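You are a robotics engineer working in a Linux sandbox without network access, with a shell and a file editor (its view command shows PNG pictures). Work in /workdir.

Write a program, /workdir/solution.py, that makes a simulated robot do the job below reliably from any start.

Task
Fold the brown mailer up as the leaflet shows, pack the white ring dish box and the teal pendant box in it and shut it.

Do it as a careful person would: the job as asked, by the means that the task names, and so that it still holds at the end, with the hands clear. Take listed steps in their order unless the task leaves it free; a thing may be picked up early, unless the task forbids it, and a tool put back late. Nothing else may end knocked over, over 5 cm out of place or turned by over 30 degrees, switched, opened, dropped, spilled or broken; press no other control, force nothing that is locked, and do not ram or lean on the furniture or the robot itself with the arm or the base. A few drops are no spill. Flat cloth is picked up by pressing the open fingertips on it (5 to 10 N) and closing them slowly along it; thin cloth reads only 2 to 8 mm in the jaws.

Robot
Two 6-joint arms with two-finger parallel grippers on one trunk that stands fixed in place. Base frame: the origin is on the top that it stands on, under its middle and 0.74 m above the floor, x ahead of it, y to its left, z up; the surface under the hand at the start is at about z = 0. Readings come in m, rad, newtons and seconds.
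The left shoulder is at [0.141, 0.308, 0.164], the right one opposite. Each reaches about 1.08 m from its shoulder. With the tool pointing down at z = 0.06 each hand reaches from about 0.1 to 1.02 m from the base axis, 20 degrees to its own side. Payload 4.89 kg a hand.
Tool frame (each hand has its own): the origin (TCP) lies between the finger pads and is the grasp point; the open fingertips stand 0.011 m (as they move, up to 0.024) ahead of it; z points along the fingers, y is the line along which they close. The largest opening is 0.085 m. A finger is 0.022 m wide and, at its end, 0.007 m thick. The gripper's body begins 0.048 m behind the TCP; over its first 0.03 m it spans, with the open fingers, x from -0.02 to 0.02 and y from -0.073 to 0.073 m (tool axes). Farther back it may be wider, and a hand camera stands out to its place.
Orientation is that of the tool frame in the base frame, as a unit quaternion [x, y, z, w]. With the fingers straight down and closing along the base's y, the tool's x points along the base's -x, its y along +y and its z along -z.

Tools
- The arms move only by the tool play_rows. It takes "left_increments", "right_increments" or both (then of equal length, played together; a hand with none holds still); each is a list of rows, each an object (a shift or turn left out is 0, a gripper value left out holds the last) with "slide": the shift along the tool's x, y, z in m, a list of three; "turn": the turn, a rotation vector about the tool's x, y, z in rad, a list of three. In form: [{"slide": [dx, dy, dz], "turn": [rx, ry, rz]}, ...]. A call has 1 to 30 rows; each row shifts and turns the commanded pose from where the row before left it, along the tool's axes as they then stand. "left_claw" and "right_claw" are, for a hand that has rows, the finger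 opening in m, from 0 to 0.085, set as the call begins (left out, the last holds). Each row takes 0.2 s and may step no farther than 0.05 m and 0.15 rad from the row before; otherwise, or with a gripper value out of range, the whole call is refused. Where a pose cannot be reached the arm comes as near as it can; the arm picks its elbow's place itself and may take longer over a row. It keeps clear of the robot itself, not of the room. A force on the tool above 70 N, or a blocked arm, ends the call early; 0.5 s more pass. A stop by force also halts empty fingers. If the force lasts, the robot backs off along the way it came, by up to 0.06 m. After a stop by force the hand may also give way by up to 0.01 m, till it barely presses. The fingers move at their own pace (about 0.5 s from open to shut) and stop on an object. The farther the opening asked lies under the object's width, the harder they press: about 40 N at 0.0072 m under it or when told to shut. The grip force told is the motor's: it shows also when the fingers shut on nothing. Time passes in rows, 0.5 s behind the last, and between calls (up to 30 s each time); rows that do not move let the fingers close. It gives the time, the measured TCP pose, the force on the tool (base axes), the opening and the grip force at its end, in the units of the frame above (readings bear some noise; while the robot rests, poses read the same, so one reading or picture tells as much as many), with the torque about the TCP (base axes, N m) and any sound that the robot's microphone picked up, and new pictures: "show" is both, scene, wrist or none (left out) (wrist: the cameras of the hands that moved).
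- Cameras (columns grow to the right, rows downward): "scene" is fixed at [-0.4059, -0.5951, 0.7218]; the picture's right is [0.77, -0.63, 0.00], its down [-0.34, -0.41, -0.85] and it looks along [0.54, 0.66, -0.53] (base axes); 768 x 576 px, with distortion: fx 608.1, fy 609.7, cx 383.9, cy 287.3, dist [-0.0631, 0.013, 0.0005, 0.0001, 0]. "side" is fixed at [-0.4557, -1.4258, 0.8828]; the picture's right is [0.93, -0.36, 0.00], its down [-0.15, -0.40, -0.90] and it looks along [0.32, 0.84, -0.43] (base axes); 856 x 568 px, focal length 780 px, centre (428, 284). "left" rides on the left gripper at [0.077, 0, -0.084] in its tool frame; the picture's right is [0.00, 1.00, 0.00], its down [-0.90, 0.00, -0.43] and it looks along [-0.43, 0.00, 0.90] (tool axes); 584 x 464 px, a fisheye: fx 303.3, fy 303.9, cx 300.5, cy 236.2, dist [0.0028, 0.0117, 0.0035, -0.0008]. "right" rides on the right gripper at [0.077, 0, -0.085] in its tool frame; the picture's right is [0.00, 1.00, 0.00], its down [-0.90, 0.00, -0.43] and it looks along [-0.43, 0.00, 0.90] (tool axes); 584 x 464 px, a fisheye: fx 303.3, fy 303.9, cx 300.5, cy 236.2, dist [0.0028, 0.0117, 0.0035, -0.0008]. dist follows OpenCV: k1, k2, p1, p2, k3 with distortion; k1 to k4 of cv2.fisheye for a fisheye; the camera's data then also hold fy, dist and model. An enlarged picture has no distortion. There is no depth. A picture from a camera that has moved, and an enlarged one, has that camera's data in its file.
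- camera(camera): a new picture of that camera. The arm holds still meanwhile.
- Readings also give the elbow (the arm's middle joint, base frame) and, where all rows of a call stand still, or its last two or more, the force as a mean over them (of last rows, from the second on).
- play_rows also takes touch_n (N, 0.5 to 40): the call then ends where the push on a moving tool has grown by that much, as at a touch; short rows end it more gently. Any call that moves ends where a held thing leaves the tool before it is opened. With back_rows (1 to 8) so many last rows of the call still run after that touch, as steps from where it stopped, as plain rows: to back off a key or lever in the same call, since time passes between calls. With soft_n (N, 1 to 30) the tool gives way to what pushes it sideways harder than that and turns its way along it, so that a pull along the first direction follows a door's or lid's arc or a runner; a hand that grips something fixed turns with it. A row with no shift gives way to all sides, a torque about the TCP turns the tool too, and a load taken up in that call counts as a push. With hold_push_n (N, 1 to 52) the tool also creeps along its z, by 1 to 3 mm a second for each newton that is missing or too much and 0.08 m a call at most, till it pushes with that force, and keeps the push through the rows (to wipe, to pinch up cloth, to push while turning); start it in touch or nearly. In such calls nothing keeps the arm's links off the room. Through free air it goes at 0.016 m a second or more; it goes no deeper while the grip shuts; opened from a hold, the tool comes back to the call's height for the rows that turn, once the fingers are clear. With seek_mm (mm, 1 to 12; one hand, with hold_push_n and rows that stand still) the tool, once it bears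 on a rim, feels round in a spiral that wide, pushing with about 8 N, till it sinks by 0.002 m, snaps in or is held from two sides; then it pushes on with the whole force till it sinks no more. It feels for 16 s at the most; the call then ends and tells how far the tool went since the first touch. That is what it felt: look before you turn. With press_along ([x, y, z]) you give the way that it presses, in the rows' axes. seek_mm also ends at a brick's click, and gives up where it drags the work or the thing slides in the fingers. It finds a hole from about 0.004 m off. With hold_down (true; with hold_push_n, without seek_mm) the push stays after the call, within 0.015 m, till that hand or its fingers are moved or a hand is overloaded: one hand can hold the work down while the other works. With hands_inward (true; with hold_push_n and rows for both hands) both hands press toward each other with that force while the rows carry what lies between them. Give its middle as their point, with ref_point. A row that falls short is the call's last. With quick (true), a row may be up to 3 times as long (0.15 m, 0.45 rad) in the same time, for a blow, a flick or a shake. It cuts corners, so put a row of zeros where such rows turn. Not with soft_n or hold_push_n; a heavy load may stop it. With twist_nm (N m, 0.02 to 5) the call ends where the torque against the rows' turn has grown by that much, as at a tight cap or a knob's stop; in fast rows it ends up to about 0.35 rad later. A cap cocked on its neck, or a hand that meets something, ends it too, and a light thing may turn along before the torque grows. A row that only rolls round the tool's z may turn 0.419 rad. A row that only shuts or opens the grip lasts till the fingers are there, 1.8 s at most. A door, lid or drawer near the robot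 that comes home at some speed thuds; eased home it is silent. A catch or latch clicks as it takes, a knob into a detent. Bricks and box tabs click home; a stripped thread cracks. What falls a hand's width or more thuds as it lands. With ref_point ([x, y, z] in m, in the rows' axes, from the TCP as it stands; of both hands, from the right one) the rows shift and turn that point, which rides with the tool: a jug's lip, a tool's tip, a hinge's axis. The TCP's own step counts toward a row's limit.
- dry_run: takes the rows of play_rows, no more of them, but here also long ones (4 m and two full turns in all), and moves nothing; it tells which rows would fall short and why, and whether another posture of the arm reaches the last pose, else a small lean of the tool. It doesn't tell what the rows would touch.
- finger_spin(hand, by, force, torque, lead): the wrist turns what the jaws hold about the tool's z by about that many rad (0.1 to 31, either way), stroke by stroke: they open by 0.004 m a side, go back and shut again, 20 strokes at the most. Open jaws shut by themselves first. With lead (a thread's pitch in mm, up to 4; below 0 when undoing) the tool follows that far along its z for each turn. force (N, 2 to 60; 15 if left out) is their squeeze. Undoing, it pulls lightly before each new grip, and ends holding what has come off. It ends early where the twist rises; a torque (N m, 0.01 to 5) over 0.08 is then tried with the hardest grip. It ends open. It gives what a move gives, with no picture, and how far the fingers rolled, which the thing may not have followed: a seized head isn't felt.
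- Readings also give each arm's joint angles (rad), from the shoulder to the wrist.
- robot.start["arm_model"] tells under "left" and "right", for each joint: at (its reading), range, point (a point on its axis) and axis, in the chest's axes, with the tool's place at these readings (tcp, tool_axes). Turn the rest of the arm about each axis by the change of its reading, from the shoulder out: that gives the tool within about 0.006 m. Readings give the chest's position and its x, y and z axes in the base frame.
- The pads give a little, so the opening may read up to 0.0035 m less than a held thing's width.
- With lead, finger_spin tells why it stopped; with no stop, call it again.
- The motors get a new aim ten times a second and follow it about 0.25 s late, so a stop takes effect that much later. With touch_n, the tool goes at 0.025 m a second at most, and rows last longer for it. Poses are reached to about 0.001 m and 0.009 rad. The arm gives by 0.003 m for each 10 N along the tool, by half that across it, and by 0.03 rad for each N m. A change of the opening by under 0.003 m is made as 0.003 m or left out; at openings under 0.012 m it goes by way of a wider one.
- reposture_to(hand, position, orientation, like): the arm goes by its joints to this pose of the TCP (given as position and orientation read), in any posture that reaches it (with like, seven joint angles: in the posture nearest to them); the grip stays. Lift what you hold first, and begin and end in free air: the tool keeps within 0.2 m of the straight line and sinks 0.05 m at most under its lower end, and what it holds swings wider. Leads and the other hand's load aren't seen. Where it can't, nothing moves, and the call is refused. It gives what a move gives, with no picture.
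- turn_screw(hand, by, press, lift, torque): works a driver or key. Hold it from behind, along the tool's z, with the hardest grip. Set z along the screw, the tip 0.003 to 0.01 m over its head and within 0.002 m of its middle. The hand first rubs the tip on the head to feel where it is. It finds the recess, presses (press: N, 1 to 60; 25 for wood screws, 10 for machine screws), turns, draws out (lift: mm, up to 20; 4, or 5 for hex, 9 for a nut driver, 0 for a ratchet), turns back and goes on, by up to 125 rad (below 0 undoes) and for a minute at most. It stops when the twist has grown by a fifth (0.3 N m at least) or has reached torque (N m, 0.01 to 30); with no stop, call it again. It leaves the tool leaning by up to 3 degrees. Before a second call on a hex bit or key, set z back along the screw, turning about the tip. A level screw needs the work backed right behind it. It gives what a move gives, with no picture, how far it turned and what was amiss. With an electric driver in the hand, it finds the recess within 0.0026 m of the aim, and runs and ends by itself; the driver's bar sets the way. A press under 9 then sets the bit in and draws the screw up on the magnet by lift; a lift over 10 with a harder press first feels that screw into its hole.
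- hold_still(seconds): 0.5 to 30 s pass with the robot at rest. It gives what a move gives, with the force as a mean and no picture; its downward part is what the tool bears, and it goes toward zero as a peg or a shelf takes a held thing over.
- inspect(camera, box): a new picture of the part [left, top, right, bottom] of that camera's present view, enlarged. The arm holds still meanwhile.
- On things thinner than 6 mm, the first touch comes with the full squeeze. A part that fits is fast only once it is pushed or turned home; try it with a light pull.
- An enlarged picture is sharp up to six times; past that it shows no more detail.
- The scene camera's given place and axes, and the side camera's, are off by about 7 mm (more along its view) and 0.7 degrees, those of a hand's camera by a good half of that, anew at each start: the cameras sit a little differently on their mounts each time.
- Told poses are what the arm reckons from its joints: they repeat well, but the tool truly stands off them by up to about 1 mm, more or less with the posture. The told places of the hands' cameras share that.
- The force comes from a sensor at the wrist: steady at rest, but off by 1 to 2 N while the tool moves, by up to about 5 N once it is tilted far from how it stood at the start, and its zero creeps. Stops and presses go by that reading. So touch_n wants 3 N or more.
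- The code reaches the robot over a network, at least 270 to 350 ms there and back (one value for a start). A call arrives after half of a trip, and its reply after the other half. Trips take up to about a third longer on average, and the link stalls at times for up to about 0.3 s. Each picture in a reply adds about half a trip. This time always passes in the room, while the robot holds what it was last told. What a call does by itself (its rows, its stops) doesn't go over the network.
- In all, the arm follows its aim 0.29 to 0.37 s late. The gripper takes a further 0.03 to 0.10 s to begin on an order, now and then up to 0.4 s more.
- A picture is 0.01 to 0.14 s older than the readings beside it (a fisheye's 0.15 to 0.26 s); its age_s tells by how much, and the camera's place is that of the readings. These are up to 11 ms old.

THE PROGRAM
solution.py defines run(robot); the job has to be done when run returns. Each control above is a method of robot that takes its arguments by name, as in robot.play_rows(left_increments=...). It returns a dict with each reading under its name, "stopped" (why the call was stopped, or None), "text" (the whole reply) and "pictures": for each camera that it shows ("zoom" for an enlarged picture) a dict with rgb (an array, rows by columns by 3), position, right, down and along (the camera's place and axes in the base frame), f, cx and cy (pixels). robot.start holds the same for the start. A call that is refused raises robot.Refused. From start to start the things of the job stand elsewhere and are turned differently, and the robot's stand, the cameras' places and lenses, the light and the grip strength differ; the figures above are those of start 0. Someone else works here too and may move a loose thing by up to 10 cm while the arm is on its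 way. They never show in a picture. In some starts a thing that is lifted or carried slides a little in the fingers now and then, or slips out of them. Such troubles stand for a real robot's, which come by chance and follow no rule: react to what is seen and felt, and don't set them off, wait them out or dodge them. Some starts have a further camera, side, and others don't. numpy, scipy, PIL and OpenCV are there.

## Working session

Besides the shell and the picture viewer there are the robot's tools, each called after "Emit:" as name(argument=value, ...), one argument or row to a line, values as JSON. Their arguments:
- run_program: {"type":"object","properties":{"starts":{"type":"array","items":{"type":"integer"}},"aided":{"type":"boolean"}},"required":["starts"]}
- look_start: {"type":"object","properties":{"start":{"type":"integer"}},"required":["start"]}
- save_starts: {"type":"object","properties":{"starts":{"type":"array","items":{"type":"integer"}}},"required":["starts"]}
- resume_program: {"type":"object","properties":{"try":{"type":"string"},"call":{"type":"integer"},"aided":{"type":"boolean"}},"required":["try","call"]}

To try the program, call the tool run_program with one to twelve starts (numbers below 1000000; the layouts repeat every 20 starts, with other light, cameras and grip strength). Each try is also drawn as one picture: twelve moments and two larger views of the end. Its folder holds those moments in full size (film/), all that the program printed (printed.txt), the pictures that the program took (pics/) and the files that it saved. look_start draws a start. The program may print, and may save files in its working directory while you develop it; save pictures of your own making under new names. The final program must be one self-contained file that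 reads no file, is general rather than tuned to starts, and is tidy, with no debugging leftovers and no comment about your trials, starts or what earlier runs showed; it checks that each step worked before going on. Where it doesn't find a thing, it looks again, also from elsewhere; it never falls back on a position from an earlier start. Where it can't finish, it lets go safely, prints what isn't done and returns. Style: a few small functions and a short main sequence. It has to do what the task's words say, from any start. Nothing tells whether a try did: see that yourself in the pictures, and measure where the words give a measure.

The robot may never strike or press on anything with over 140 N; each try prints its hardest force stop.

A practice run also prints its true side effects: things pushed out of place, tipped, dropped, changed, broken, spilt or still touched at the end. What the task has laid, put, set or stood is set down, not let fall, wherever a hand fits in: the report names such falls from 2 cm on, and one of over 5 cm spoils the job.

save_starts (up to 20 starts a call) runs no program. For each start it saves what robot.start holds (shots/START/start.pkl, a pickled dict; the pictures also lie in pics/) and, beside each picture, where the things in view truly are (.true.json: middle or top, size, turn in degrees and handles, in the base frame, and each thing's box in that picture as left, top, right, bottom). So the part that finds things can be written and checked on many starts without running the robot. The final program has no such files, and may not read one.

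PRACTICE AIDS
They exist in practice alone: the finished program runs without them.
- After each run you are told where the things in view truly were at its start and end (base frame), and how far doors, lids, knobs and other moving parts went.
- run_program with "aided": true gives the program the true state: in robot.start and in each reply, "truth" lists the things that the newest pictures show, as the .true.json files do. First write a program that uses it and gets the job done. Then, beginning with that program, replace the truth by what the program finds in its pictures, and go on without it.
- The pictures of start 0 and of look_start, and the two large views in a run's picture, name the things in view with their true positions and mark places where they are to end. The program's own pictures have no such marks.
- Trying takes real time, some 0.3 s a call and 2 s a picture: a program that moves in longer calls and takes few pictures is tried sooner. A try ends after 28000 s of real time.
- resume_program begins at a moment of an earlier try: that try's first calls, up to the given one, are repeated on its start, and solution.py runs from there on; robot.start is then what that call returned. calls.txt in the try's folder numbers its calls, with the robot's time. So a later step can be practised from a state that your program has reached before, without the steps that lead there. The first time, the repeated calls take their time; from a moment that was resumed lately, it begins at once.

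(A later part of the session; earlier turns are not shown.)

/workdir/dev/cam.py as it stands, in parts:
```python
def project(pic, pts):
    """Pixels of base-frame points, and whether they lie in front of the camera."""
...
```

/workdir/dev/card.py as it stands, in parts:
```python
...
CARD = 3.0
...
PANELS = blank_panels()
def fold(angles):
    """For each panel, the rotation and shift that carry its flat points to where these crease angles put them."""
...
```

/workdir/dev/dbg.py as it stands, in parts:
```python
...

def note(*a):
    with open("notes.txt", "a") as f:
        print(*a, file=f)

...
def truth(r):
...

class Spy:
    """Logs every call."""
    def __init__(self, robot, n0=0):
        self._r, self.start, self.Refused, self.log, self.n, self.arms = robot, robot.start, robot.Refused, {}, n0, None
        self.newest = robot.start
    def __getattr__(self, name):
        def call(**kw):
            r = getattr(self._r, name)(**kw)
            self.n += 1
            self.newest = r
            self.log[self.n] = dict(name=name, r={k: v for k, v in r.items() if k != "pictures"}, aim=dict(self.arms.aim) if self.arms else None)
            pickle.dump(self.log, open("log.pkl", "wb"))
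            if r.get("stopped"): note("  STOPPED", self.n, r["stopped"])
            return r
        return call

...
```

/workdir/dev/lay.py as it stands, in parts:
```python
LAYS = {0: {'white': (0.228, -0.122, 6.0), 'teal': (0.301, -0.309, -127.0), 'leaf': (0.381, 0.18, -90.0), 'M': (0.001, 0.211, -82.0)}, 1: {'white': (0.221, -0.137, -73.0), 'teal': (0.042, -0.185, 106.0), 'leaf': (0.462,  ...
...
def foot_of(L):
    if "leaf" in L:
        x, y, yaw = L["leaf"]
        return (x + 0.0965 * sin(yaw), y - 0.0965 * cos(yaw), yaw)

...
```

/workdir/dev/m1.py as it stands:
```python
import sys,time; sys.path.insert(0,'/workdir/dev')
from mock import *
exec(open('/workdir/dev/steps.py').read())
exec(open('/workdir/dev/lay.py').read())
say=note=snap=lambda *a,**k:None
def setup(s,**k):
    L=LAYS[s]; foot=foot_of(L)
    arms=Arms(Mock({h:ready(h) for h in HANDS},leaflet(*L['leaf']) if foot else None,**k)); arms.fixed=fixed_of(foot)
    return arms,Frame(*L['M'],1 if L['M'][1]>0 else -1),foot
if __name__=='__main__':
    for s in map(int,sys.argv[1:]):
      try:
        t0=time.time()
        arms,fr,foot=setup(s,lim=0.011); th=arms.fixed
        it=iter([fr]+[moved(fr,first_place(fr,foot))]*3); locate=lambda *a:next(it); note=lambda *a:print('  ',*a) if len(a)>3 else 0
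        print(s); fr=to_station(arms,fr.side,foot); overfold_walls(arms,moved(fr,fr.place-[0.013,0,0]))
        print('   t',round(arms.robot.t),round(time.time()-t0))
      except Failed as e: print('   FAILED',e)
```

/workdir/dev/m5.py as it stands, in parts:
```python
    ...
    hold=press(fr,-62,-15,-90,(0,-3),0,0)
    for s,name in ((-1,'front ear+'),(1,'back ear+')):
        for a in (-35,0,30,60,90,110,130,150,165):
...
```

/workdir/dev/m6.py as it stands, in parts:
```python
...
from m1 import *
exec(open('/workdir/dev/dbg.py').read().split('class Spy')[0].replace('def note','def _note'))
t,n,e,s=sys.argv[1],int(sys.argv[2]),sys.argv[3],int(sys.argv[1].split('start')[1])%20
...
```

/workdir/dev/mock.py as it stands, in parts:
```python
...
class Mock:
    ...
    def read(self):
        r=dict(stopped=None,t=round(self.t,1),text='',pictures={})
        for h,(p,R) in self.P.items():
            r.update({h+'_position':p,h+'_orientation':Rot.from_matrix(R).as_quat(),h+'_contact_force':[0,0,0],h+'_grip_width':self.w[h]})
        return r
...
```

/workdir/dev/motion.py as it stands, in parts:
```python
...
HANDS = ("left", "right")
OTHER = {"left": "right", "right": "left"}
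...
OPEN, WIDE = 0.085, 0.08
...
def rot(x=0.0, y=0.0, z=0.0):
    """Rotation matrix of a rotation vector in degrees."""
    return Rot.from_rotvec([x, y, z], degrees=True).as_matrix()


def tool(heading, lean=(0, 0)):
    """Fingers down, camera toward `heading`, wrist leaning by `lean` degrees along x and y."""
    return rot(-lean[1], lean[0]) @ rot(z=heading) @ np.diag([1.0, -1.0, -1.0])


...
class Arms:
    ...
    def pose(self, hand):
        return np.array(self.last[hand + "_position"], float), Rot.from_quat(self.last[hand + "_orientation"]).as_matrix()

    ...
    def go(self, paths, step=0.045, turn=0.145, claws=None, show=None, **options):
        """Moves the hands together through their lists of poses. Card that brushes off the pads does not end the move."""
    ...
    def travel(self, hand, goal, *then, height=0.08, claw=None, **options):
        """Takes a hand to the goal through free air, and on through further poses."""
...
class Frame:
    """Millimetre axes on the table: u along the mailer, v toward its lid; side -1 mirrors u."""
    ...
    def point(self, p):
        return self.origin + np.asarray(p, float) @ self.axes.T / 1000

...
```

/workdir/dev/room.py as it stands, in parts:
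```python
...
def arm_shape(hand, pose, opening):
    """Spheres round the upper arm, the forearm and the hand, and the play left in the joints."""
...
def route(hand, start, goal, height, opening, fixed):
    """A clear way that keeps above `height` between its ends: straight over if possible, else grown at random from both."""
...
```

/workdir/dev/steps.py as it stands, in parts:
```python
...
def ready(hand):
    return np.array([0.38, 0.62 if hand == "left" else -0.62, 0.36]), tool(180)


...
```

View /workdir/tmp/a.png

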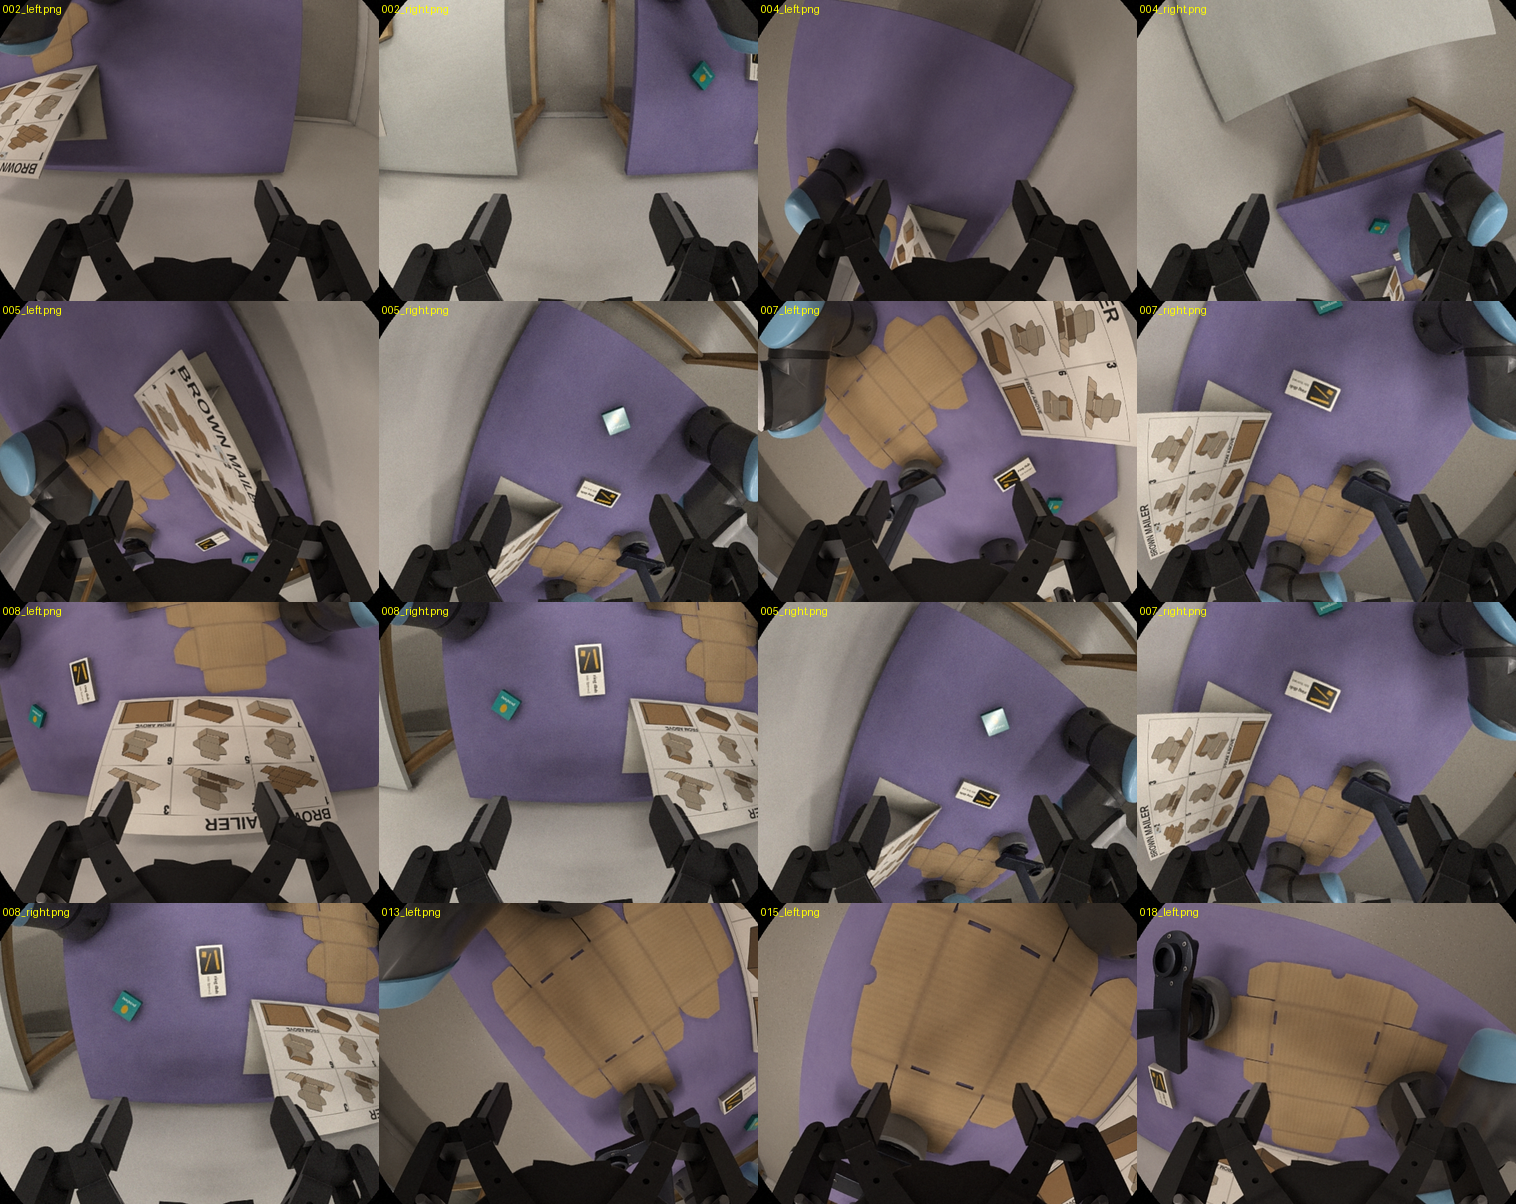

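```bash
cd /workdir
cat > dev/data.py <<'E'
import sys; sys.path.insert(0,'/workdir/dev')
from m1 import *
import json, glob, os
def load(f):
    f=f.replace('.png','')
    p=json.load(open(f+'.json')); p={k:(np.array(v) if isinstance(v,list) else v) for k,v in p.items()}
    p['rgb']=np.array(Image.open(f+'.png').convert('RGB')); p['hand']=f.split('_')[-1]; p['file']=f; return p
def save(im,f='/workdir/tmp/a.png'): Image.fromarray(np.clip(im,0,255).astype('uint8')).save(f)
def tile(ims,cols):
    ims=list(ims)+[ims[0]*0]*(-len(ims)%cols)
    return np.vstack([np.hstack(ims[i:i+cols]) for i in range(0,len(ims),cols)])
E
cat > /tmp/m.py <<'E'
from data import *
exec(open('/workdir/dev/cam.py').read())
print(json.load(open('/workdir/runs/039_start0/pics/005_left.json')))
for s in (0,1,5,7,10,12,13,14,15,19):
  for h in HANDS:
    out={}
    fr=Frame(*LAYS[s]['M'])
    for f in sorted(glob.glob(f'/workdir/runs/039_start{s}/pics/0*_{h}.png'))[1:]:
        p=load(f); im=cv2.GaussianBlur(p['rgb'],(0,0),1).astype(float)
        def samp(P):
            uv,ok=project(p,P); uv=uv[ok].astype(int); return im[uv[:,1],uv[:,0]]
        g=np.array([(u,v,3) for u in range(-70,71,10) for v in range(-100,200,10)])
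        out.setdefault('card',[]).append(samp(fr.point(g)))
        out.setdefault('table',[]).append(samp(np.array([(x,-np.sign(fr.place[1])*y,0) for x in np.arange(0.15,0.33,0.01) for y in np.arange(0.08,0.35,0.01)])))
        out.setdefault('teal',[]).append(samp(Frame(*LAYS[s]['teal']).point([(u,v,18) for u in range(-20,21,5) for v in range(-20,21,5)])))
        out.setdefault('white',[]).append(samp(Frame(*LAYS[s]['white']).point([(u,v,20) for u in range(-50,51,5) for v in range(-24,25,6)])))
        out.setdefault('grip',[]).append(im[420:450:3,260:340:5].reshape(-1,3))
    line=f'{s} {h[0]}'
    for k,v in out.items():
        v=np.vstack(v); 
        if k!='grip': v=v[v.max(1)>np.percentile(v.max(1),35)]
        m=np.median(v,0); l=np.log(m)
        line+=f' | {k} {m.max():.0f} {l[0]-l[1]:.2f} {l[2]-l[1]:.2f}'
    print(line)
E
cd dev && python3 -c "exec(open('/tmp/m.py').read())"
```

```text
{'position': [0.4374, 0.366, 0.445], 'right': [0.8648, -0.5023, 0.0004], 'down': [-0.4541, -0.7814, 0.4281], 'along': [-0.2147, -0.3704, -0.9037], 'f': 303.3, 'cx': 300.5, 'cy': 236.2, 'fy': 303.9, 'dist': [0.0028, 0.0117, 0.0035, -0.0008], 'model': 'fisheye', 'age_s': 0.253}
0 l | card 144 0.23 -0.34 | table 104 0.13 0.21 | teal 109 -0.53 -0.11 | white 154 0.10 -0.04 | grip 21 0.15 -0.06
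0 r | card 151 0.21 -0.31 | table 119 0.09 0.25 | teal 129 -0.23 -0.06 | white 183 0.06 -0.07 | grip 113 -0.00 0.08
1 l | card 125 0.25 -0.37 | table 92 0.15 0.23 | teal 108 -0.54 -0.13 | white 122 0.14 -0.08 | grip 68 0.13 0.19
1 r | card 113 0.22 -0.34 | table 90 0.10 0.27 | teal 65 -0.35 -0.06 | white 138 0.07 -0.06 | grip 78 0.05 -0.01
5 l | card 163 0.20 -0.33 | table 133 0.10 0.24 | teal 129 -0.60 -0.12 | white 139 0.15 -0.10 | grip 30 0.03 -0.07
5 r | card 117 0.24 -0.38 | table 94 0.10 0.21 | teal 101 -0.46 -0.14 | white 133 0.10 -0.03 | grip 88 0.08 0.18
7 l | card 141 0.23 -0.41 | table 127 0.10 0.17 | teal 148 -0.24 -0.15 | white 166 0.08 -0.17 | grip 31 0.07 -0.19
7 r | card 146 0.25 -0.43 | table 113 0.15 0.16 | teal 110 -0.96 -0.27 | white 155 0.09 -0.14 | grip 28 0.15 -0.18
10 l | card 113 0.23 -0.33 | table 115 0.12 0.28 | teal 74 -0.75 -0.10 | white 150 0.07 -0.07 | grip 65 -0.03 -0.10
10 r | card 136 0.20 -0.30 | table 128 0.11 0.30 | teal 86 -0.73 -0.12 | white 144 0.05 -0.05 | grip 24 0.09 0.00
12 l | card 128 0.22 -0.32 | table 111 0.11 0.27 | teal 117 -0.89 -0.10 | white 149 0.05 -0.07 | grip 99 0.09 0.15
12 r | card 133 0.25 -0.34 | table 101 0.14 0.25 | teal 132 -0.76 -0.20 | white 158 0.08 -0.09 | grip 36 0.10 -0.13
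13 l | card 92 0.14 -0.25 | table 111 0.01 0.33 | teal 131 -0.43 -0.02 | white 83 -0.03 0.02 | grip 49 -0.02 -0.06
13 r | card 135 0.08 -0.18 | table 170 -0.04 0.38 | teal 176 -0.54 0.04 | white 108 -0.08 0.08 | grip 24 -0.10 0.13
14 l | card 149 0.18 -0.34 | table 124 0.07 0.24 | teal 133 -0.66 -0.13 | white 128 0.03 -0.08 | grip 27 0.04 -0.08
14 r | card 143 0.22 -0.35 | table 117 0.09 0.24 | teal 152 -0.33 -0.08 | white 150 0.06 -0.10 | grip 105 0.05 0.17
15 l | card 124 0.21 -0.34 | table 107 0.09 0.25 | teal 100 -0.36 0.05 | white 23 0.04 -0.05 | grip 37 0.00 -0.11
15 r | card 119 0.25 -0.37 | table 99 0.14 0.24 | teal 120 -0.60 -0.13 | white 213 0.07 -0.11 | grip 29 0.11 -0.17
19 l | card 118 0.18 -0.30 | table 104 0.06 0.27 | teal 113 -0.46 -0.09 | white 157 0.03 -0.07 | grip 104 0.11 0.17
19 r | card 115 0.21 -0.34 | table 93 0.08 0.24 | teal 102 -0.51 -0.09 | white 144 0.06 -0.10 | grip 78 0.09 0.16
```

```bash
cd /workdir && cat > dev/see.py <<'E'


TABLE_COLOUR = np.float32([1.04, 1.0, 1.39])
CELL = 0.004
GRID = np.stack(np.meshgrid(np.arange(-0.5, 0.8, CELL), np.arange(-1.0, 1.0, CELL), [0.0], indexing="ij"), -1)[:, :, 0]


def grown(mask, by):
    return cv2.distanceTransform(np.uint8(~mask), cv2.DIST_L2, 3) <= by


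class Picture:
    """A hand camera's picture, balanced on the colour of the table and sorted by what each pixel shows."""

    def __init__(self, hand, shot, mount):
        self.hand, self.shot, self.mount = hand, shot, mount
        rgb = cv2.GaussianBlur(np.float32(shot["rgb"]), (0, 0), 0.8)
        r, g, b = cv2.split(rgb)
        purple = (b - g) / (g + 20) * (r > 0.85 * g)
        r, g, b = cv2.split(rgb * TABLE_COLOUR / np.median(rgb[purple >= 0.5 * np.percentile(purple, 98)], axis=0))
        self.table = (b > 1.2 * g + 0.03) & (r > 0.88 * g)
        card = (r > 1.28 * b + 0.03) & (r > 1.08 * g)
        teal = (g > 1.25 * r + 0.03) & (b < 1.1 * g)
        white = (g > 0.9) & (abs(r - b) < 0.16 * g) & ~teal
        self.shows = {"card": card, "teal": teal, "white": white}
        thing = ~self.table & ~card & (g > 0.45)
        self.rims = {"card": (grown(card, 2), b - 0.66 * r), **dict.fromkeys(("teal", "white"), (grown(thing, 2), np.maximum(b - g, 0)))}

    def camera(self, error=0.0):
        told, off = np.array([self.shot[k] for k in ("right", "down", "along")]).T, self.mount + error
        return self.shot["position"] + told @ off[:3], told @ Rot.from_rotvec(off[3:]).as_matrix()

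    def project(self, points, error=0.0):
        position, axes = self.camera(error)
        d, shot = (points - position) @ axes, self.shot
        radius = np.linalg.norm(d[..., :2], axis=-1, keepdims=True) + 1e-12
        angle = np.arctan2(radius, d[..., 2:])
        bent = angle * np.polyval([*shot["dist"][::-1], 1], np.minimum(angle, 1.3) ** 2)
        return d[..., :2] / radius * bent * (shot["f"], shot["fy"]) + (shot["cx"], shot["cy"])

    def cover(self, slabs):
        """The pixels that these slabs would cover."""
        mask = np.zeros(self.table.shape, np.uint8)
        for slab in np.split(np.int32(16 * self.project(np.vstack(slabs))), np.cumsum([len(s) for s in slabs[:-1]])):
            for share in np.linspace(0, 1, 2 + np.abs(slab[:, 1] - slab[:, 0]).max() // 48):
                cv2.fillPoly(mask, [np.int32(slab[:, 0] + share * (slab[:, 1] - slab[:, 0]))], 1, shift=4)
        return mask > 0

    def outline(self, slabs, colour, reach, error):
        """Matches the slabs' outline to the picture: which points, across which way, and how many pixels off."""
        inside, outside = self.rims[colour]
        pixels = self.project(np.vstack(slabs), error)
        ends = [self.project(np.vstack([np.roll(s[:, 0], k, 0) for s in slabs]), error) for k in (1, -1)]
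        normal = (ends[1] - ends[0]) @ [[0, 1], [-1, 0]]
        normal = np.vstack([normal, -normal]) / np.tile(np.linalg.norm(normal, axis=1) + 1e-9, 2)[:, None]
        index = np.tile(np.arange(len(pixels)), 2)
        face = np.einsum("nfk,nk->nf", pixels[index], normal).argmax(1)
        steps = np.arange(-reach - 2, reach + 3)
        probes = pixels[index, face][:, None] + steps[:, None] * normal[:, None]
        bare = sample(self.cover(slabs), probes[:, reach + 4:reach + 6 + reach // 3]).max(1) < 0.5
        profile = sample(outside, probes)
        rise = profile[:, 2:] - profile[:, :-2]
        score = np.minimum(rise[:, 1:-1], 0.15 + 0.2 * rise[:, 1:-1]) * sample(inside, probes[:, :-4]) * (1 - 0.3 * abs(steps[2:-2]) / reach)
        best, rows = score.argmax(1), np.arange(len(score))
        before, peak, after = (rise[rows, best + k] for k in range(3))
        keep = bare & (score.max(1) > 0.09) & (peak >= before) & (peak > after)
        off = best - reach + 0.5 * (after - before) / np.maximum(2 * peak - before - after, 1e-6)
        return (index[keep], face[keep]), normal[keep], off[keep]


def sample(image, pixels):
    return cv2.remap(np.float32(image), np.float32(pixels), None, cv2.INTER_LINEAR)


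def slab(corners, thickness, step=6.0):
    """Points round an outline, on the lower and the upper face of a plate."""
    corners = np.array(corners, float)
    rim = np.vstack([np.linspace(a, b, int(np.hypot(*(b - a)) / step) + 1, endpoint=False) for a, b in zip(corners, np.roll(corners, -1, 0))])
    return np.stack([np.c_[rim, np.full(len(rim), z)] for z in (0, thickness)], 1)


def oblong(length, near, far):
    return [(-length / 2, near), (length / 2, near), (length / 2, far), (-length / 2, far)]


PLATES = {name: slab(panel[3], CARD) for name, panel in PANELS.items()}
BOXES = {"white": (108, 54, 20), "teal": (52, 52, 18)}
LEAFLET = [slab(oblong(420, 0, 323), 2, 12) @ rot(55).T, slab(oblong(420, 0, 190), 2, 12)]


def mailer_slabs(place, angles):
    frame = Frame(*place)
    return [frame.point(PLATES[name] @ R.T + t) for name, (R, t) in fold(angles).items()]


def box_slabs(colour, place, floor=0):
    length, width, height = BOXES[colour]
    return [Frame(*place).point(slab(oblong(length, -width / 2, width / 2), height, 3) + (0, 0, floor))]


def leaflet_slabs(place):
    return [Frame(*place).point(part) for part in LEAFLET]


def plan_view(pictures, layer, z=0.0):
    """For each cell of the level z, the mean of a layer over the pictures, and how many of them show the cell."""
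    total, count = 0.0, 1e-3
    for picture in pictures:
        pixels = picture.project(GRID + (0, 0, z))
        total, count = total + sample(layer(picture), pixels), count + sample(picture.table | sum(picture.shows.values(), False).astype(bool), pixels)
    return total / np.maximum(count, 1)


def footprint(slabs, origin, size):
    mask = np.zeros(size, np.uint8)
    for part in slabs:
        cv2.fillPoly(mask, [np.int32(np.round((part[:, 0, :2] - origin) / CELL))[:, ::-1]], 1)
    return mask > 0


def best_match(slabs_at, inside, outside, turn):
    """The place where a footprint has most of `inside` within it and most of `outside` round it, and that score."""
    half = int(max(np.linalg.norm(part[..., :2], axis=-1).max() for part in slabs_at((0, 0, 0))) / CELL) + 6
    found = []
    for yaw in np.arange(0, turn, 4.0):
        body = footprint(slabs_at((0, 0, yaw)), -half * CELL, (2 * half + 1,) * 2)
        bands = body & grown(~body, 6), grown(body, 4) & ~body
        score = sum(cv2.filter2D(np.float32(layer), -1, band / (2.0 * band.sum())) for layer, band in zip((inside, outside), bands))
        found.append((score.max(), *GRID.reshape(-1, 3)[score.argmax(), :2], yaw))
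    return np.array(max(found)[1:]), max(found)[0]


class Sight:
    """Fits shapes to the hand cameras' pictures, and learns on the way how these cameras sit on their mounts."""

    def __init__(self):
        self.mounts = np.zeros((2, 6))
        self.sureness = np.diag(np.tile([0.004] * 3 + [0.007] * 3, 2) ** -2.0)

    def picture(self, hand, shot):
        return Picture(hand, shot, self.mounts[HANDS.index(hand)])

    def fit(self, pictures, slabs_at, colour, guess, spread, reaches=(16, 10, 6, 4, 3), learn=False):
        """Moves a shape's numbers from the guess till its outline lies on the pictures'. Gives them and their uncertainty."""
        n, m = len(guess), len(guess) + 12
        start = np.r_[guess, np.zeros(12 + 6 * len(pictures))]
        prior = np.diag(np.r_[spread, np.ones(12), np.tile([0.0004] * 3 + [0.0012] * 3, len(pictures))] ** -2.0)
        prior[n:m, n:m], x = self.sureness, start.copy()
        for reach in reaches:
            slabs, rows, offs = slabs_at(x[:n]), [], []
            points = np.vstack(slabs)
            motion = np.stack([(np.vstack(slabs_at(x[:n] + d)) - points) / 1e-4 for d in 1e-4 * np.eye(n)], -1)
            for i, picture in enumerate(pictures):
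                mount, own = (slice(k, k + 6) for k in (n + 6 * HANDS.index(picture.hand), m + 6 * i))
                error = x[mount] + x[own]
                which, normal, off = picture.outline(slabs, colour, reach, error)
                seen, (position, axes) = points[which], picture.camera(error)
                slope = np.einsum("njk,nk->nj", picture.project(seen[:, None] + 1e-5 * np.eye(3), error) - picture.project(seen[:, None], error), normal) / 1e-5
                J = np.zeros((len(off), len(x)))
                J[:, :n] = np.einsum("nj,njp->np", slope, motion[which])
                J[:, mount] = J[:, own] = -np.c_[slope @ axes, np.cross(seen - position, slope) @ axes]
                rows.append(J)
                offs.append(off)
            J, off, step = np.vstack(rows), np.concatenate(offs), np.zeros(len(x))
            for tolerance in reach * np.array([1, 0.5, 0.25, 0.25]):
                weight = 0.5 / (1 + ((off - J @ step) / tolerance) ** 2) ** 2
                covariance = np.linalg.inv(prior + J.T * weight @ J)
                step = covariance @ (J.T * weight @ off + prior @ (start - x))
            x += step
        self.debug = off - J @ step, x
        if learn:
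            self.mounts += x[n:m].reshape(2, 6)
            self.sureness = np.linalg.inv(covariance[n:m, n:m])
        return x[:n], np.sqrt(np.diag(covariance)[:n])
E
cat > dev/t1.py <<'E'
from data import *
exec(open('/workdir/dev/see.py').read())
ims=[]
for s in map(int,sys.argv[1:]):
    t0=time.time()
    S=Sight(); shots=[load(f) for f in sorted(glob.glob(f'/workdir/runs/039_start{s}/pics/0*t.png')) if '000_' not in f]
    if s==1: shots=shots[:-1]
    P=[S.picture(p['hand'],p) for p in shots]; V=P[:10]
    table=plan_view(V,lambda p:p.table); card=plan_view(V,lambda p:p.shows['card'])
    g,sc=best_match(lambda p:mailer_slabs(p,{}),card-table,table-card,360)
    err=lambda x,k,m=360: np.round(np.r_[(x[:2]-k[:2])*1000,(x[2]-k[2]+m/2)%m-m/2],1) if k else np.round(x,3)
    x,sd=S.fit(V,lambda p:mailer_slabs(p,{}),'card',g,(0.02,0.02,5),learn=True)
    print(s,'blank',round(sc,2),err(g,LAYS[s]['M']),err(x,LAYS[s]['M']),np.round(sd*[1000,1000,1],2),len(S.debug[0]),np.round(np.percentile(S.debug[0],[10,50,90]),2))
    print('   mounts',np.round(S.mounts*1000,1).tolist(),np.round(1000*np.sqrt(np.diag(np.linalg.inv(S.sureness))),1))
    S2=Sight(); S2.fit([S2.picture(p['hand'],p) for p in shots],lambda p:mailer_slabs(p,{}),'card',g,(0.02,0.02,5),learn=True); print('   all   ',np.round(S2.mounts*1000,1).tolist())
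    table=plan_view(V,lambda p:p.table); white=plan_view(V,lambda p:p.shows['white'])
    g,sc=best_match(lambda p:[Frame(*p).point(slab(oblong(420,0,190),2))],white-table,table,180)
    print('   leaf',round(sc,2),g,foot_of(LAYS[s]))
    ground=plan_view(V,lambda p:p.table|p.shows['card'],0.019)
    for c in BOXES:
        own=plan_view(V,lambda p:p.shows[c],0.019)
        g,sc=best_match(lambda p:box_slabs(c,p),own-ground,ground,180)
        x,sd=S.fit(V,lambda p:box_slabs(c,p),c,g,(0.02,0.02,10),(6,4,3))
        m=180 if c=='white' else 90
        print('  ',c,round(sc,2),err(g,LAYS[s][c],m),err(x,LAYS[s][c],m),np.round(sd*[1000,1000,1],2))
    ims.append(255*np.dstack([card,white,table]))
    print('   t',round(time.time()-t0,1))
save(tile(ims,3))
E
cd dev && python3 t1.py 0 1 5 7 10 12 13 14 15
```

```text
0 blank 0.51 [-9.  5.  2.] [ 0.1 -0.9 -0.1] [0.79 0.85 0.16] 453 [-0.41  0.03  0.4 ]
   mounts [[3.3, 2.7, -10.1, 3.1, 0.9, -9.2], [-5.3, -4.7, 8.1, 1.9, -3.2, 0.4]] [2.  2.  1.6 3.3 4.  2.5 1.9 1.5 1.3 1.9 2.8 2.2]
   all    [[1.7, 5.2, -11.3, 7.1, 4.0, -6.3], [-7.2, -2.9, 10.1, 3.0, -0.2, -3.0]]
   leaf 0.66 [ 0.476  0.18  92.   ] (np.float64(0.2845), np.float64(0.18), -90.0)
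   white 0.67 [ 100. -474.   -6.] [ 100. -474.   -6.] [20. 20. 10.]
   teal 0.77 [-1. -3.  1.] [-1.2 -2.3 -0.2] [0.53 0.56 0.77]
   t 8.0
1 blank 0.59 [-3. -2.  2.] [-1.3  0.1  0. ] [0.46 0.52 0.11] 785 [-0.39  0.01  0.4 ]
   mounts [[-5.2, -6.0, -2.4, -10.5, -3.3, 5.1], [-5.8, -5.0, 5.1, -4.0, 1.1, -3.4]] [1.2 1.2 0.7 2.1 2.1 1.6 1.4 1.2 0.9 1.8 2.2 1.7]
   all    [[-6.4, -2.0, 0.3, -4.2, -3.3, 9.6], [-6.2, -5.7, 5.7, -4.9, 1.3, -1.1]]
   leaf 0.68 [ 0.556  0.012 84.   ] (np.float64(0.3658672116341466), np.float64(0.03041052917514902), -95.0)
   white 0.68 [-709. -199.  -51.] [-709. -199.  -51.] [20. 20. 10.]
   teal 0.79 [2. 1. 4.] [-1.2 -3.   1.8] [0.8  0.83 1.21]
   t 6.1
5 blank 0.61 [-1.  5. -1.] [-2.1 -1.5  0.4] [0.47 0.47 0.09] 839 [-0.38  0.02  0.37]
   mounts [[0.9, -3.4, -5.3, -2.4, -8.4, -7.2], [-0.5, -2.8, 7.6, 0.9, 3.4, 0.8]] [1.4 1.2 0.7 2.2 2.5 1.5 1.1 1.1 0.7 1.8 1.9 1.7]
   all    [[1.8, 0.3, -1.9, 2.8, -9.5, -4.1], [-1.8, -1.2, 8.5, 1.1, 3.7, 4.3]]
   leaf 0.67 [ 0.6    0.204 80.   ] (np.float64(0.4126880751325692), np.float64(0.23509592587638228), -99.0)
   white 0.66 [-702. -336.   21.] [-702. -336.   21.] [20. 20. 10.]
   teal 0.84 [ 1.  1. -4.] [-0.5 -1.1  0.8] [0.55 0.54 0.73]
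   t 5.9
7 blank 0.65 [-3. -3.  2.] [0.1 1.3 0.1] [0.57 0.51 0.11] 689 [-0.37  0.03  0.39]
   mounts [[0.6, -1.9, -1.9, 1.8, 0.7, 3.4], [-3.1, 3.1, 3.5, -4.2, -7.8, -3.8]] [1.1 1.2 0.9 1.9 2.2 1.7 1.9 1.9 1.2 3.3 3.9 2.5]
   all    [[0.4, -1.1, -2.2, 2.6, 1.1, 4.0], [-3.0, 3.0, 3.3, -4.5, -8.3, -3.6]]
   leaf 0.62 [ -0.152  -0.052 100.   ] None
   white 0.66 [-349. -464.   61.] [-347.1 -466.9   64.3] [3.29 3.23 2.98]
   teal 0.8 [-1.  2.  1.] [-1.2  1.1  0.7] [0.46 0.5  0.7 ]
   t 5.6
10 blank 0.61 [-3. -1. -1.] [-1.3  2.  -0.7] [0.45 0.4  0.08] 1162 [-0.37  0.04  0.45]
   mounts [[5.6, -6.5, 4.9, 1.0, -1.9, -2.0], [1.8, -0.3, 0.7, 0.0, 0.4, 2.9]] [1.1 1.1 0.8 1.5 1.7 1.5 1.2 1.  0.5 1.9 2.2 1.5]
   all    [[3.5, -5.0, 6.6, 2.0, -0.2, -3.5], [2.0, 1.2, 2.5, 2.7, -1.5, 1.5]]
   leaf 0.66 [-0.112 -0.316 88.   ] None
   white 0.73 [1. 5. 2.] [-1.5  2.4  0.2] [0.47 0.44 0.29]
   teal 0.83 [3. 3. 2.] [-0.7  3.1 -0.2] [0.62 0.59 0.8 ]
   t 6.9
12 blank 0.64 [-7.  4. -2.] [-3.8 -1.9  0. ] [0.53 0.55 0.11] 685 [-0.32 -0.01  0.3 ]
   mounts [[2.8, -4.6, 0.8, -3.5, 5.7, 1.4], [1.6, -0.8, 0.6, 2.8, -1.6, -7.5]] [1.5 1.5 0.9 2.9 2.8 2.  1.2 1.4 0.9 2.2 2.1 1.8]
   all    [[2.4, -1.9, 4.6, -1.7, 5.5, 3.5], [2.3, 0.2, 0.9, 3.9, -5.3, -3.0]]
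   leaf 0.67 [ 0.532  0.08  96.   ] (np.float64(0.34473506914992696), np.float64(0.06526850028369191), -86.0)
   white 0.66 [-737. -161.  -65.] [-737. -161.  -65.] [20. 20. 10.]
   teal 0.84 [-1.  0. -2.] [-4.5 -2.7 -0.1] [0.78 0.76 0.93]
   t 6.6
13 blank 0.63 [2. 0. 1.] [-2.7  2.2 -0.2] [0.54 0.5  0.11] 653 [-0.39 -0.    0.39]
   mounts [[-0.2, -1.7, 0.7, 5.7, 4.8, 2.7], [4.4, 2.1, -3.1, -0.2, 1.3, 7.9]] [1.3 1.6 0.8 2.2 2.2 1.9 1.9 1.8 1.  3.6 3.3 2.2]
   all    [[-0.5, -1.2, 1.1, 5.9, 5.6, 2.2], [3.6, 1.9, -3.4, -1.2, 1.4, 8.6]]
   leaf 0.67 [-0.104 -0.152 96.   ] None
   white 0.69 [203. 369.   6.] [203. 369.   6.] [20. 20. 10.]
   teal 0.79 [-3.  3. -4.] [-2.7  1.  -0.6] [0.44 0.46 0.57]
   t 5.9
14 blank 0.62 [-3.  1. -1.] [-1.7 -0.7 -0.1] [0.47 0.58 0.11] 708 [-0.39  0.05  0.43]
   mounts [[4.8, 0.1, 2.9, 2.4, -3.1, -1.9], [2.1, -5.2, 4.5, 1.8, 7.5, -1.2]] [1.4 1.2 0.7 2.2 2.7 1.8 1.5 1.3 0.8 1.8 2.4 1.8]
   all    [[5.0, 3.8, 4.0, 6.6, -3.9, 6.0], [0.2, -2.5, 5.3, 4.9, 6.9, 3.8]]
   leaf 0.68 [  0.504   0.28  104.   ] (np.float64(0.3227881577631049), np.float64(0.23102396214760676), -75.0)
   white 0.74 [ 1. -1.  2.] [-1.4 -1.   0.1] [0.74 0.58 0.42]
   teal 0.81 [-1.  2. -4.] [-1.5  0.1 -0.8] [0.53 0.51 0.73]
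   t 6.4
15 blank 0.67 [-3. -5.  1.] [-2.1  1.2  0.3] [0.48 0.48 0.1 ] 827 [-0.36  0.01  0.33]
   mounts [[-0.8, -1.9, 0.0, 2.5, 0.3, 3.5], [2.9, -3.9, -5.1, -4.2, 6.2, -3.7]] [1.  1.4 0.8 2.2 1.7 1.6 1.5 1.4 0.7 2.6 2.8 1.7]
   all    [[-1.8, -1.1, -0.2, 2.8, 1.5, 2.9], [2.5, -4.0, -5.1, -4.5, 6.1, -2.8]]
   leaf 0.63 [ 0.544 -0.236 92.   ] (np.float64(0.357735069149927), np.float64(-0.2457314997163081), -86.0)
   white 0.68 [ -89. -163.   24.] [ -90.4 -163.2   24.2] [3.37 0.98 0.69]
   teal 0.81 [ 1.  4. -6.] [-2.3  2.  -0.2] [0.67 0.65 0.99]
   t 6.6
```

View /workdir/tmp/a.png

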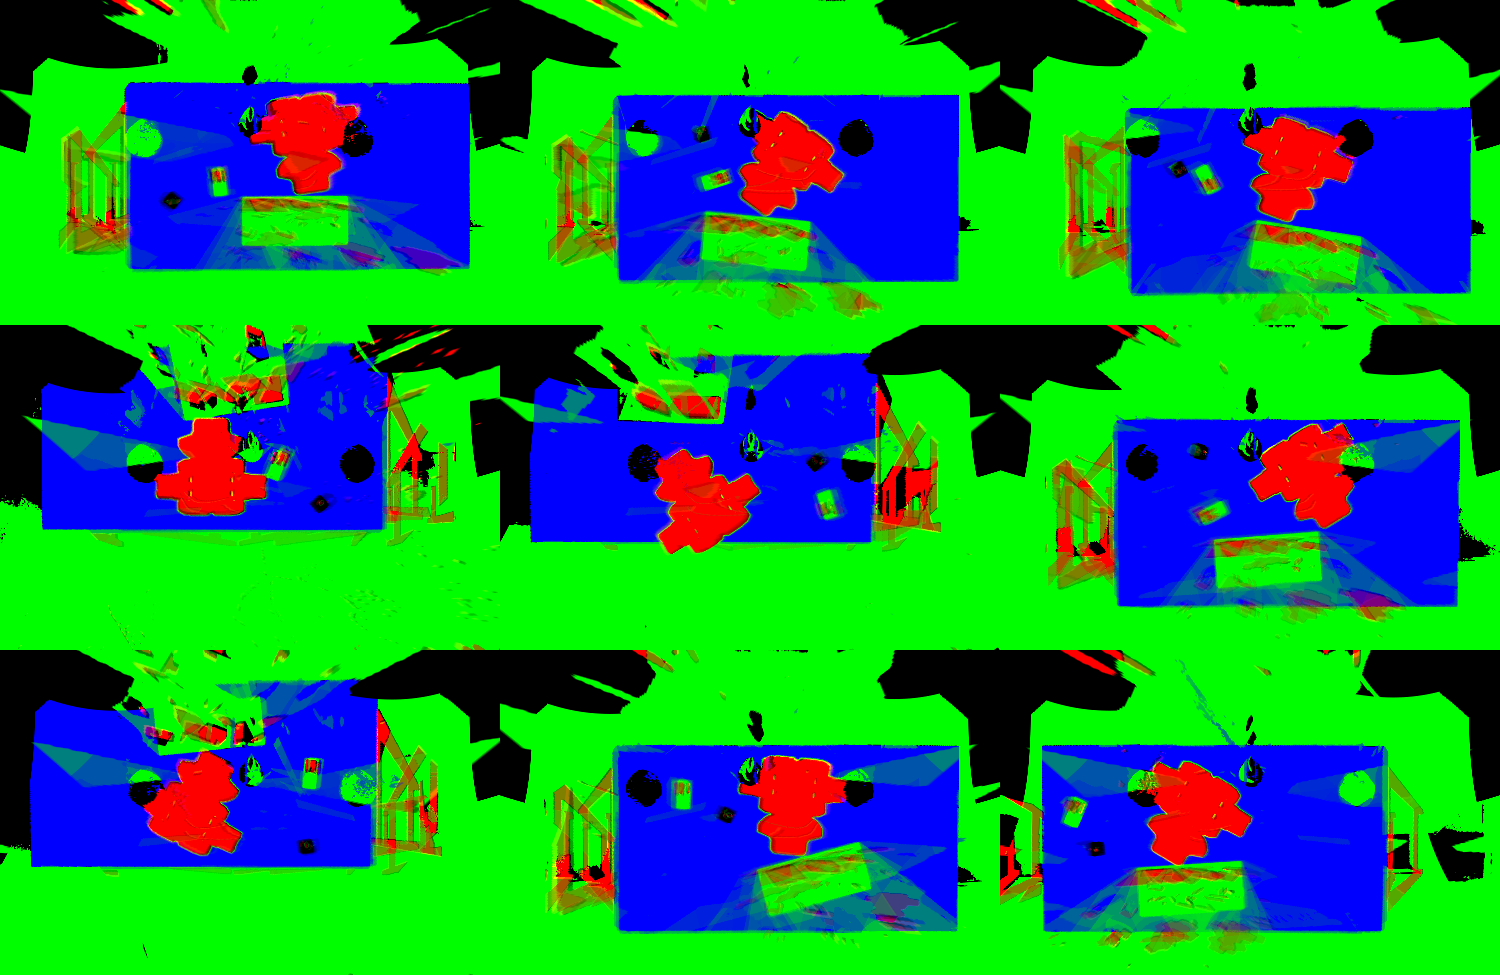

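```bash
cd /workdir/dev && cat > /tmp/m.py <<'E'
from data import *
for s in (0,10,14):
    fs=sorted(glob.glob(f'/workdir/runs/039_start{s}/pics/0*t.png'))[12:]
    for a,b in zip(fs[::2],fs[1::2]):
        A,B=load(a),load(b)
        g=lambda p:cv2.cvtColor(p['rgb'],cv2.COLOR_RGB2GRAY)
        pts=cv2.goodFeaturesToTrack(g(A)[:260],60,0.05,8); q,st,_=cv2.calcOpticalFlowPyrLK(g(A),g(B),pts,None)
        print(s,a[-13:],A['age_s'],B['age_s'],np.round(np.percentile(np.linalg.norm(q-pts,axis=-1),[50,80]),2),A['position']-B['position'])
E
python3 -c "exec(open('/tmp/m.py').read())"
```

```text
0 /011_left.png 0.234 0.231 [2.12 2.48] [-0.  0. -0.]
0 /014_left.png 0.23 0.247 [1.1  1.48] [-0.     0.    -0.001]
0 /016_left.png 0.247 0.244 [1.47 2.48] [0. 0. 0.]
10 /011_left.png 0.16 0.157 [1.25 1.86] [0. 0. 0.]
10 /013_left.png 0.161 0.181 [0.46 0.68] [0. 0. 0.]
10 /016_left.png 0.183 0.177 [0.57 0.99] [ 0.  0. -0.]
10 021_right.png 0.188 0.188 [ 9.95 96.41] [0. 0. 0.]
10 024_right.png 0.182 0.186 [0.59 0.78] [0. 0. 0.]
10 026_right.png 0.191 0.188 [0.78 1.29] [0. 0. 0.]
14 /011_left.png 0.23 0.231 [1.37 2.89] [-0.  0.  0.]
14 /014_left.png 0.225 0.25 [2.1  2.58] [ 0. -0.  0.]
14 /016_left.png 0.228 0.219 [1.89 2.96] [0. 0. 0.]
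```

```bash
cd /workdir; cd dev && cat >> data.py <<'E'
exec(open('/workdir/dev/dbg.py').read().split('class Spy')[0].replace('def note','def _note'))
LONG={'F':'front','B':'back','L':'lid','T':'tuck',**{a+k:n+m for a,m in (('r','+'),('l','-')) for k,n in (('fe','front ear'),('be','back ear'),('lw','wing'),('ow','outer'),('wt','top'),('iw','inner'))}}
def moment(run,n):
    log=pickle.load(open(f'/workdir/runs/{run}/log.pkl','rb')); T={}
    for k in sorted(log):
        if k<=n: T.update(truth(log[k]['r']))
    r=log[n]['r']; shots=[]
    for h in HANDS:
        R=Rot.from_quat(r[h+'_orientation']).as_matrix(); c=r[h+'_position']+R@[0.077,0,-0.0845]
        fs=[(np.linalg.norm(json.load(open(f))['position']-c),f) for f in glob.glob(f'/workdir/runs/{run}/pics/*_{h}.json')]
        if fs and min(fs)[0]<0.002: shots.append(load(min(fs)[1][:-5]))
    return shots,np.array([T['M'][0],T['M'][1],T['M'][3]]),{LONG[k]:v for k,v in T.items() if k in LONG}
E
cat > /tmp/m.py <<'E'
from data import *
exec(open('/workdir/dev/see.py').read())
S=Sight(); S.mounts=np.array([[1.7, 5.2, -11.3, 7.1, 4.0, -6.3], [-7.2, -2.9, 10.1, 3.0, -0.2, -3.0]])/1000
ims=[]
for n in (103,107,113,122,131,140):
    shots,place,ang=moment('035_start0',n); sh=shots[-1] if n<140 else shots[0]
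    p=S.picture(sh['hand'],sh); im=sh['rgb'].copy()
    m=p.cover(mailer_slabs(place,ang)); im[m&grown(~m,1)]=(0,255,0)
    r=np.log(cv2.GaussianBlur(np.float32(sh['rgb'][...,0]),(0,0),0.7)+5)
    bh=cv2.morphologyEx(r,cv2.MORPH_BLACKHAT,np.ones((9,9)))*cv2.morphologyEx(np.uint8(p.shows['card']),cv2.MORPH_CLOSE,np.ones((9,9)))
    bh=cv2.GaussianBlur(bh,(0,0),2)
    ims+=[im,np.dstack([p.shows['card']*110,bh*600,p.table*130])]
save(cv2.resize(np.clip(tile(ims,4),0,255).astype('uint8'),None,fx=.68,fy=.68,interpolation=cv2.INTER_AREA))
E
python3 -c "exec(open('/tmp/m.py').read())"
```

```text
(no output)
```

View /workdir/tmp/a.png

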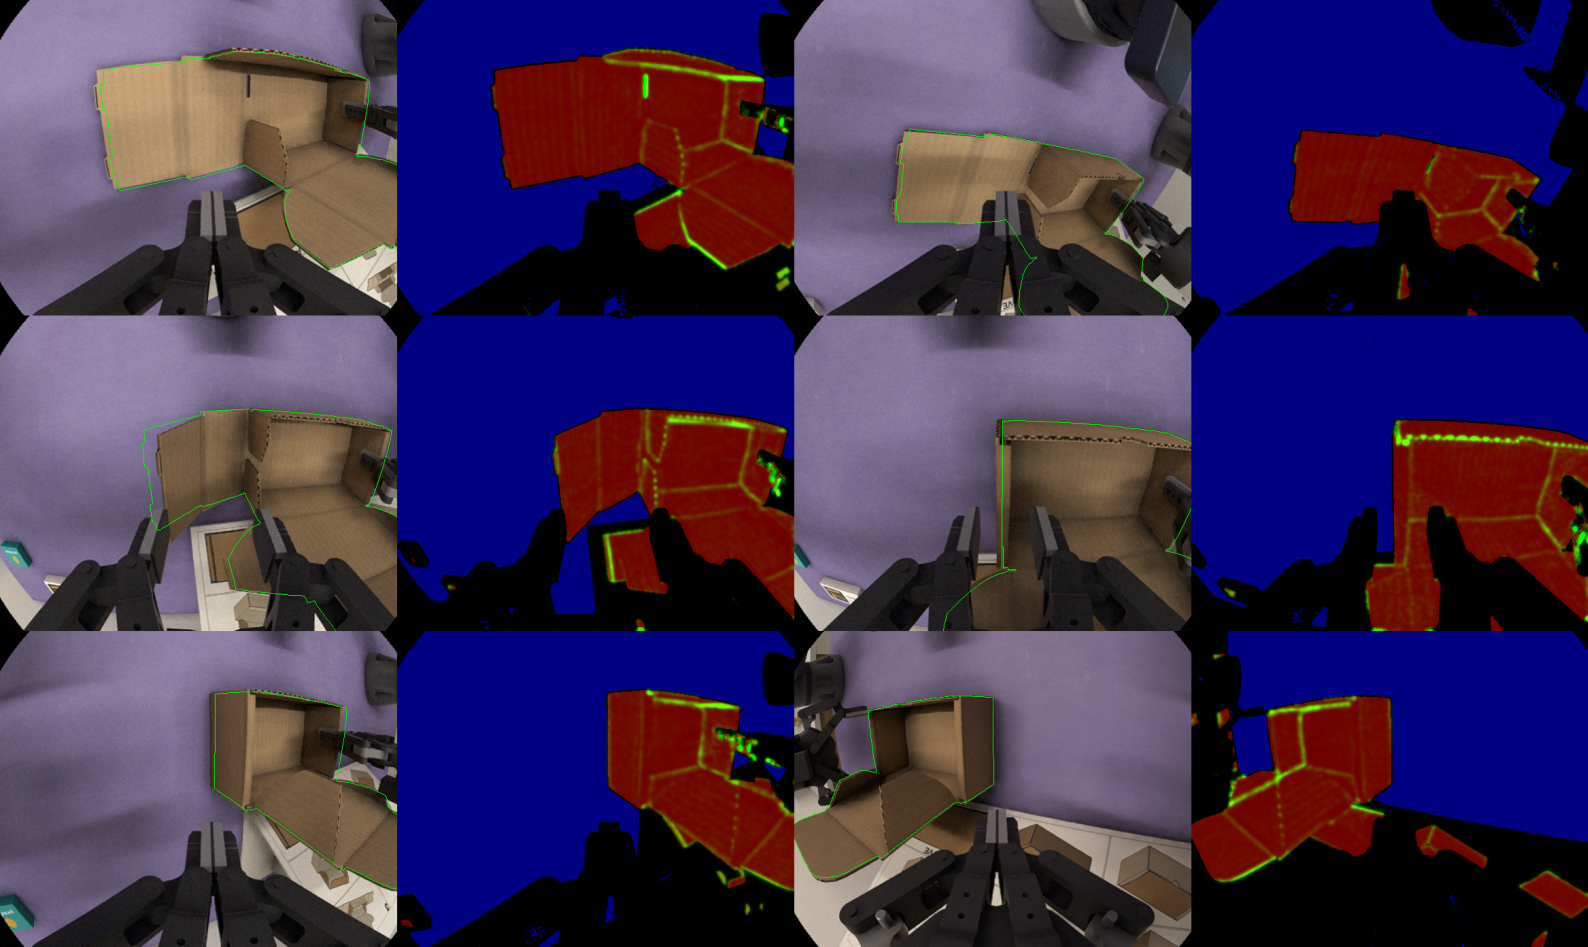

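```bash
cd /workdir && cat dev/e10.py; cat > dev/e11.py <<'E'

def main(arms, robot):
    rng = np.random.default_rng(1)
    arms.go({h: [(np.r_[arms.aim[h][0][:2], 0.38], arms.aim[h][1]), ready(h)] for h in HANDS})
    out = []
    for lp, rp in ((ready("left"), ((0.25, -0.02, 0.2), tool(-90))),
                   (((0.25, 0.15, 0.06), tool(90, (0, 15))), ((0.25, -0.15, 0.2), tool(180))),
                   (((0.12, 0.15, 0.06), tool(180, (-22, 0))), ((0.4, -0.05, 0.1), tool(-90, (6, 0)))),
                   (((0.25, -0.1, 0.06), tool(180)), ((0.5, -0.1, 0.15), tool(180, (10, 0))))):
        arms.travel("right", ready("right"), height=0.3)
        arms.travel("left", (np.array(lp[0]), lp[1]), height=0.1)
        arms.travel("right", (np.array(rp[0]), rp[1]), height=0.1)
        S = np.vstack(arm_shape("left", arms.aim["left"], OPEN)[:3])
        p0, R0 = arms.aim["right"]
        for k in range(30):
            target = S[rng.integers(4, len(S)), :3] + rng.normal(0, 0.03, 3) - [0, 0, rng.uniform(0, 0.25)]
            target[2] = max(target[2], 0.02)
            spin = rng.normal(0, 1, 3) * [0.25, 0.25, 0.7]
            way = [(p0 + (target - p0) * t, R0 @ Rot.from_rotvec(spin * t).as_matrix()) for t in np.linspace(0, 1, 31)]
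            rows = [{"slide": (a[1].T @ (b[0] - a[0])).tolist(), "turn": (spin / 30).tolist()} for a, b in zip(way, way[1:])]
            out.append((arms.aim["left"], way, robot.dry_run(right_increments=rows)["text"]))
        pickle.dump(out, open("probe.pkl", "wb"))
E
./mk motion card room cam dbg steps lay e11
```

```text
def zs(arms):
    note("      ", {t["name"][13:]: (t["centre"][2], t.get("now")) for t in arms.robot.newest["truth"] if t["name"] in ("brown mailer", "brown mailer front wall", "brown mailer back wall")}, arms.width("left"), np.round(1000*(arms.pose("left")[0]-arms.aim["left"][0]),1))

def main(arms, robot):
    fr = Frame(*LAYS[8]["M"], -1)
    first = first_place(fr, None)
    f, spot, edge, pinch = best_way(fr, "front", first, arms.fixed)[1]
    holder, worker = roles(f)
    arms.move(holder, press(f, *spot, 14, 0), step=0.005)
    hinge = (spot[0], -BASE_V, 1.2); heading = pinch[1]
    for lean, pre in ((6, 8),):
        e = lambda a, r: f.pose(swing(hinge, (0, -1, 0), UP, a, r), heading, (0, -lean), (0, 25 * cos(heading)), 0.05)
        arms.move(worker, shifted(e(0, WALL + 7), z=0.005), e(0, WALL + 7), step=0.004); say(arms, f"{lean} {pre} beside", f)
        arms.move(worker, e(0, WALL - pre), step=0.004); say(arms, "edge", f)
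        for a in (5, 10, 15, 20, 25, 30, 36, 44, 52):
            arms.move(worker, e(a, WALL - pre), show="wrist" if a == 5 else None); say(arms, f"  {a}", f); zs(arms)
```

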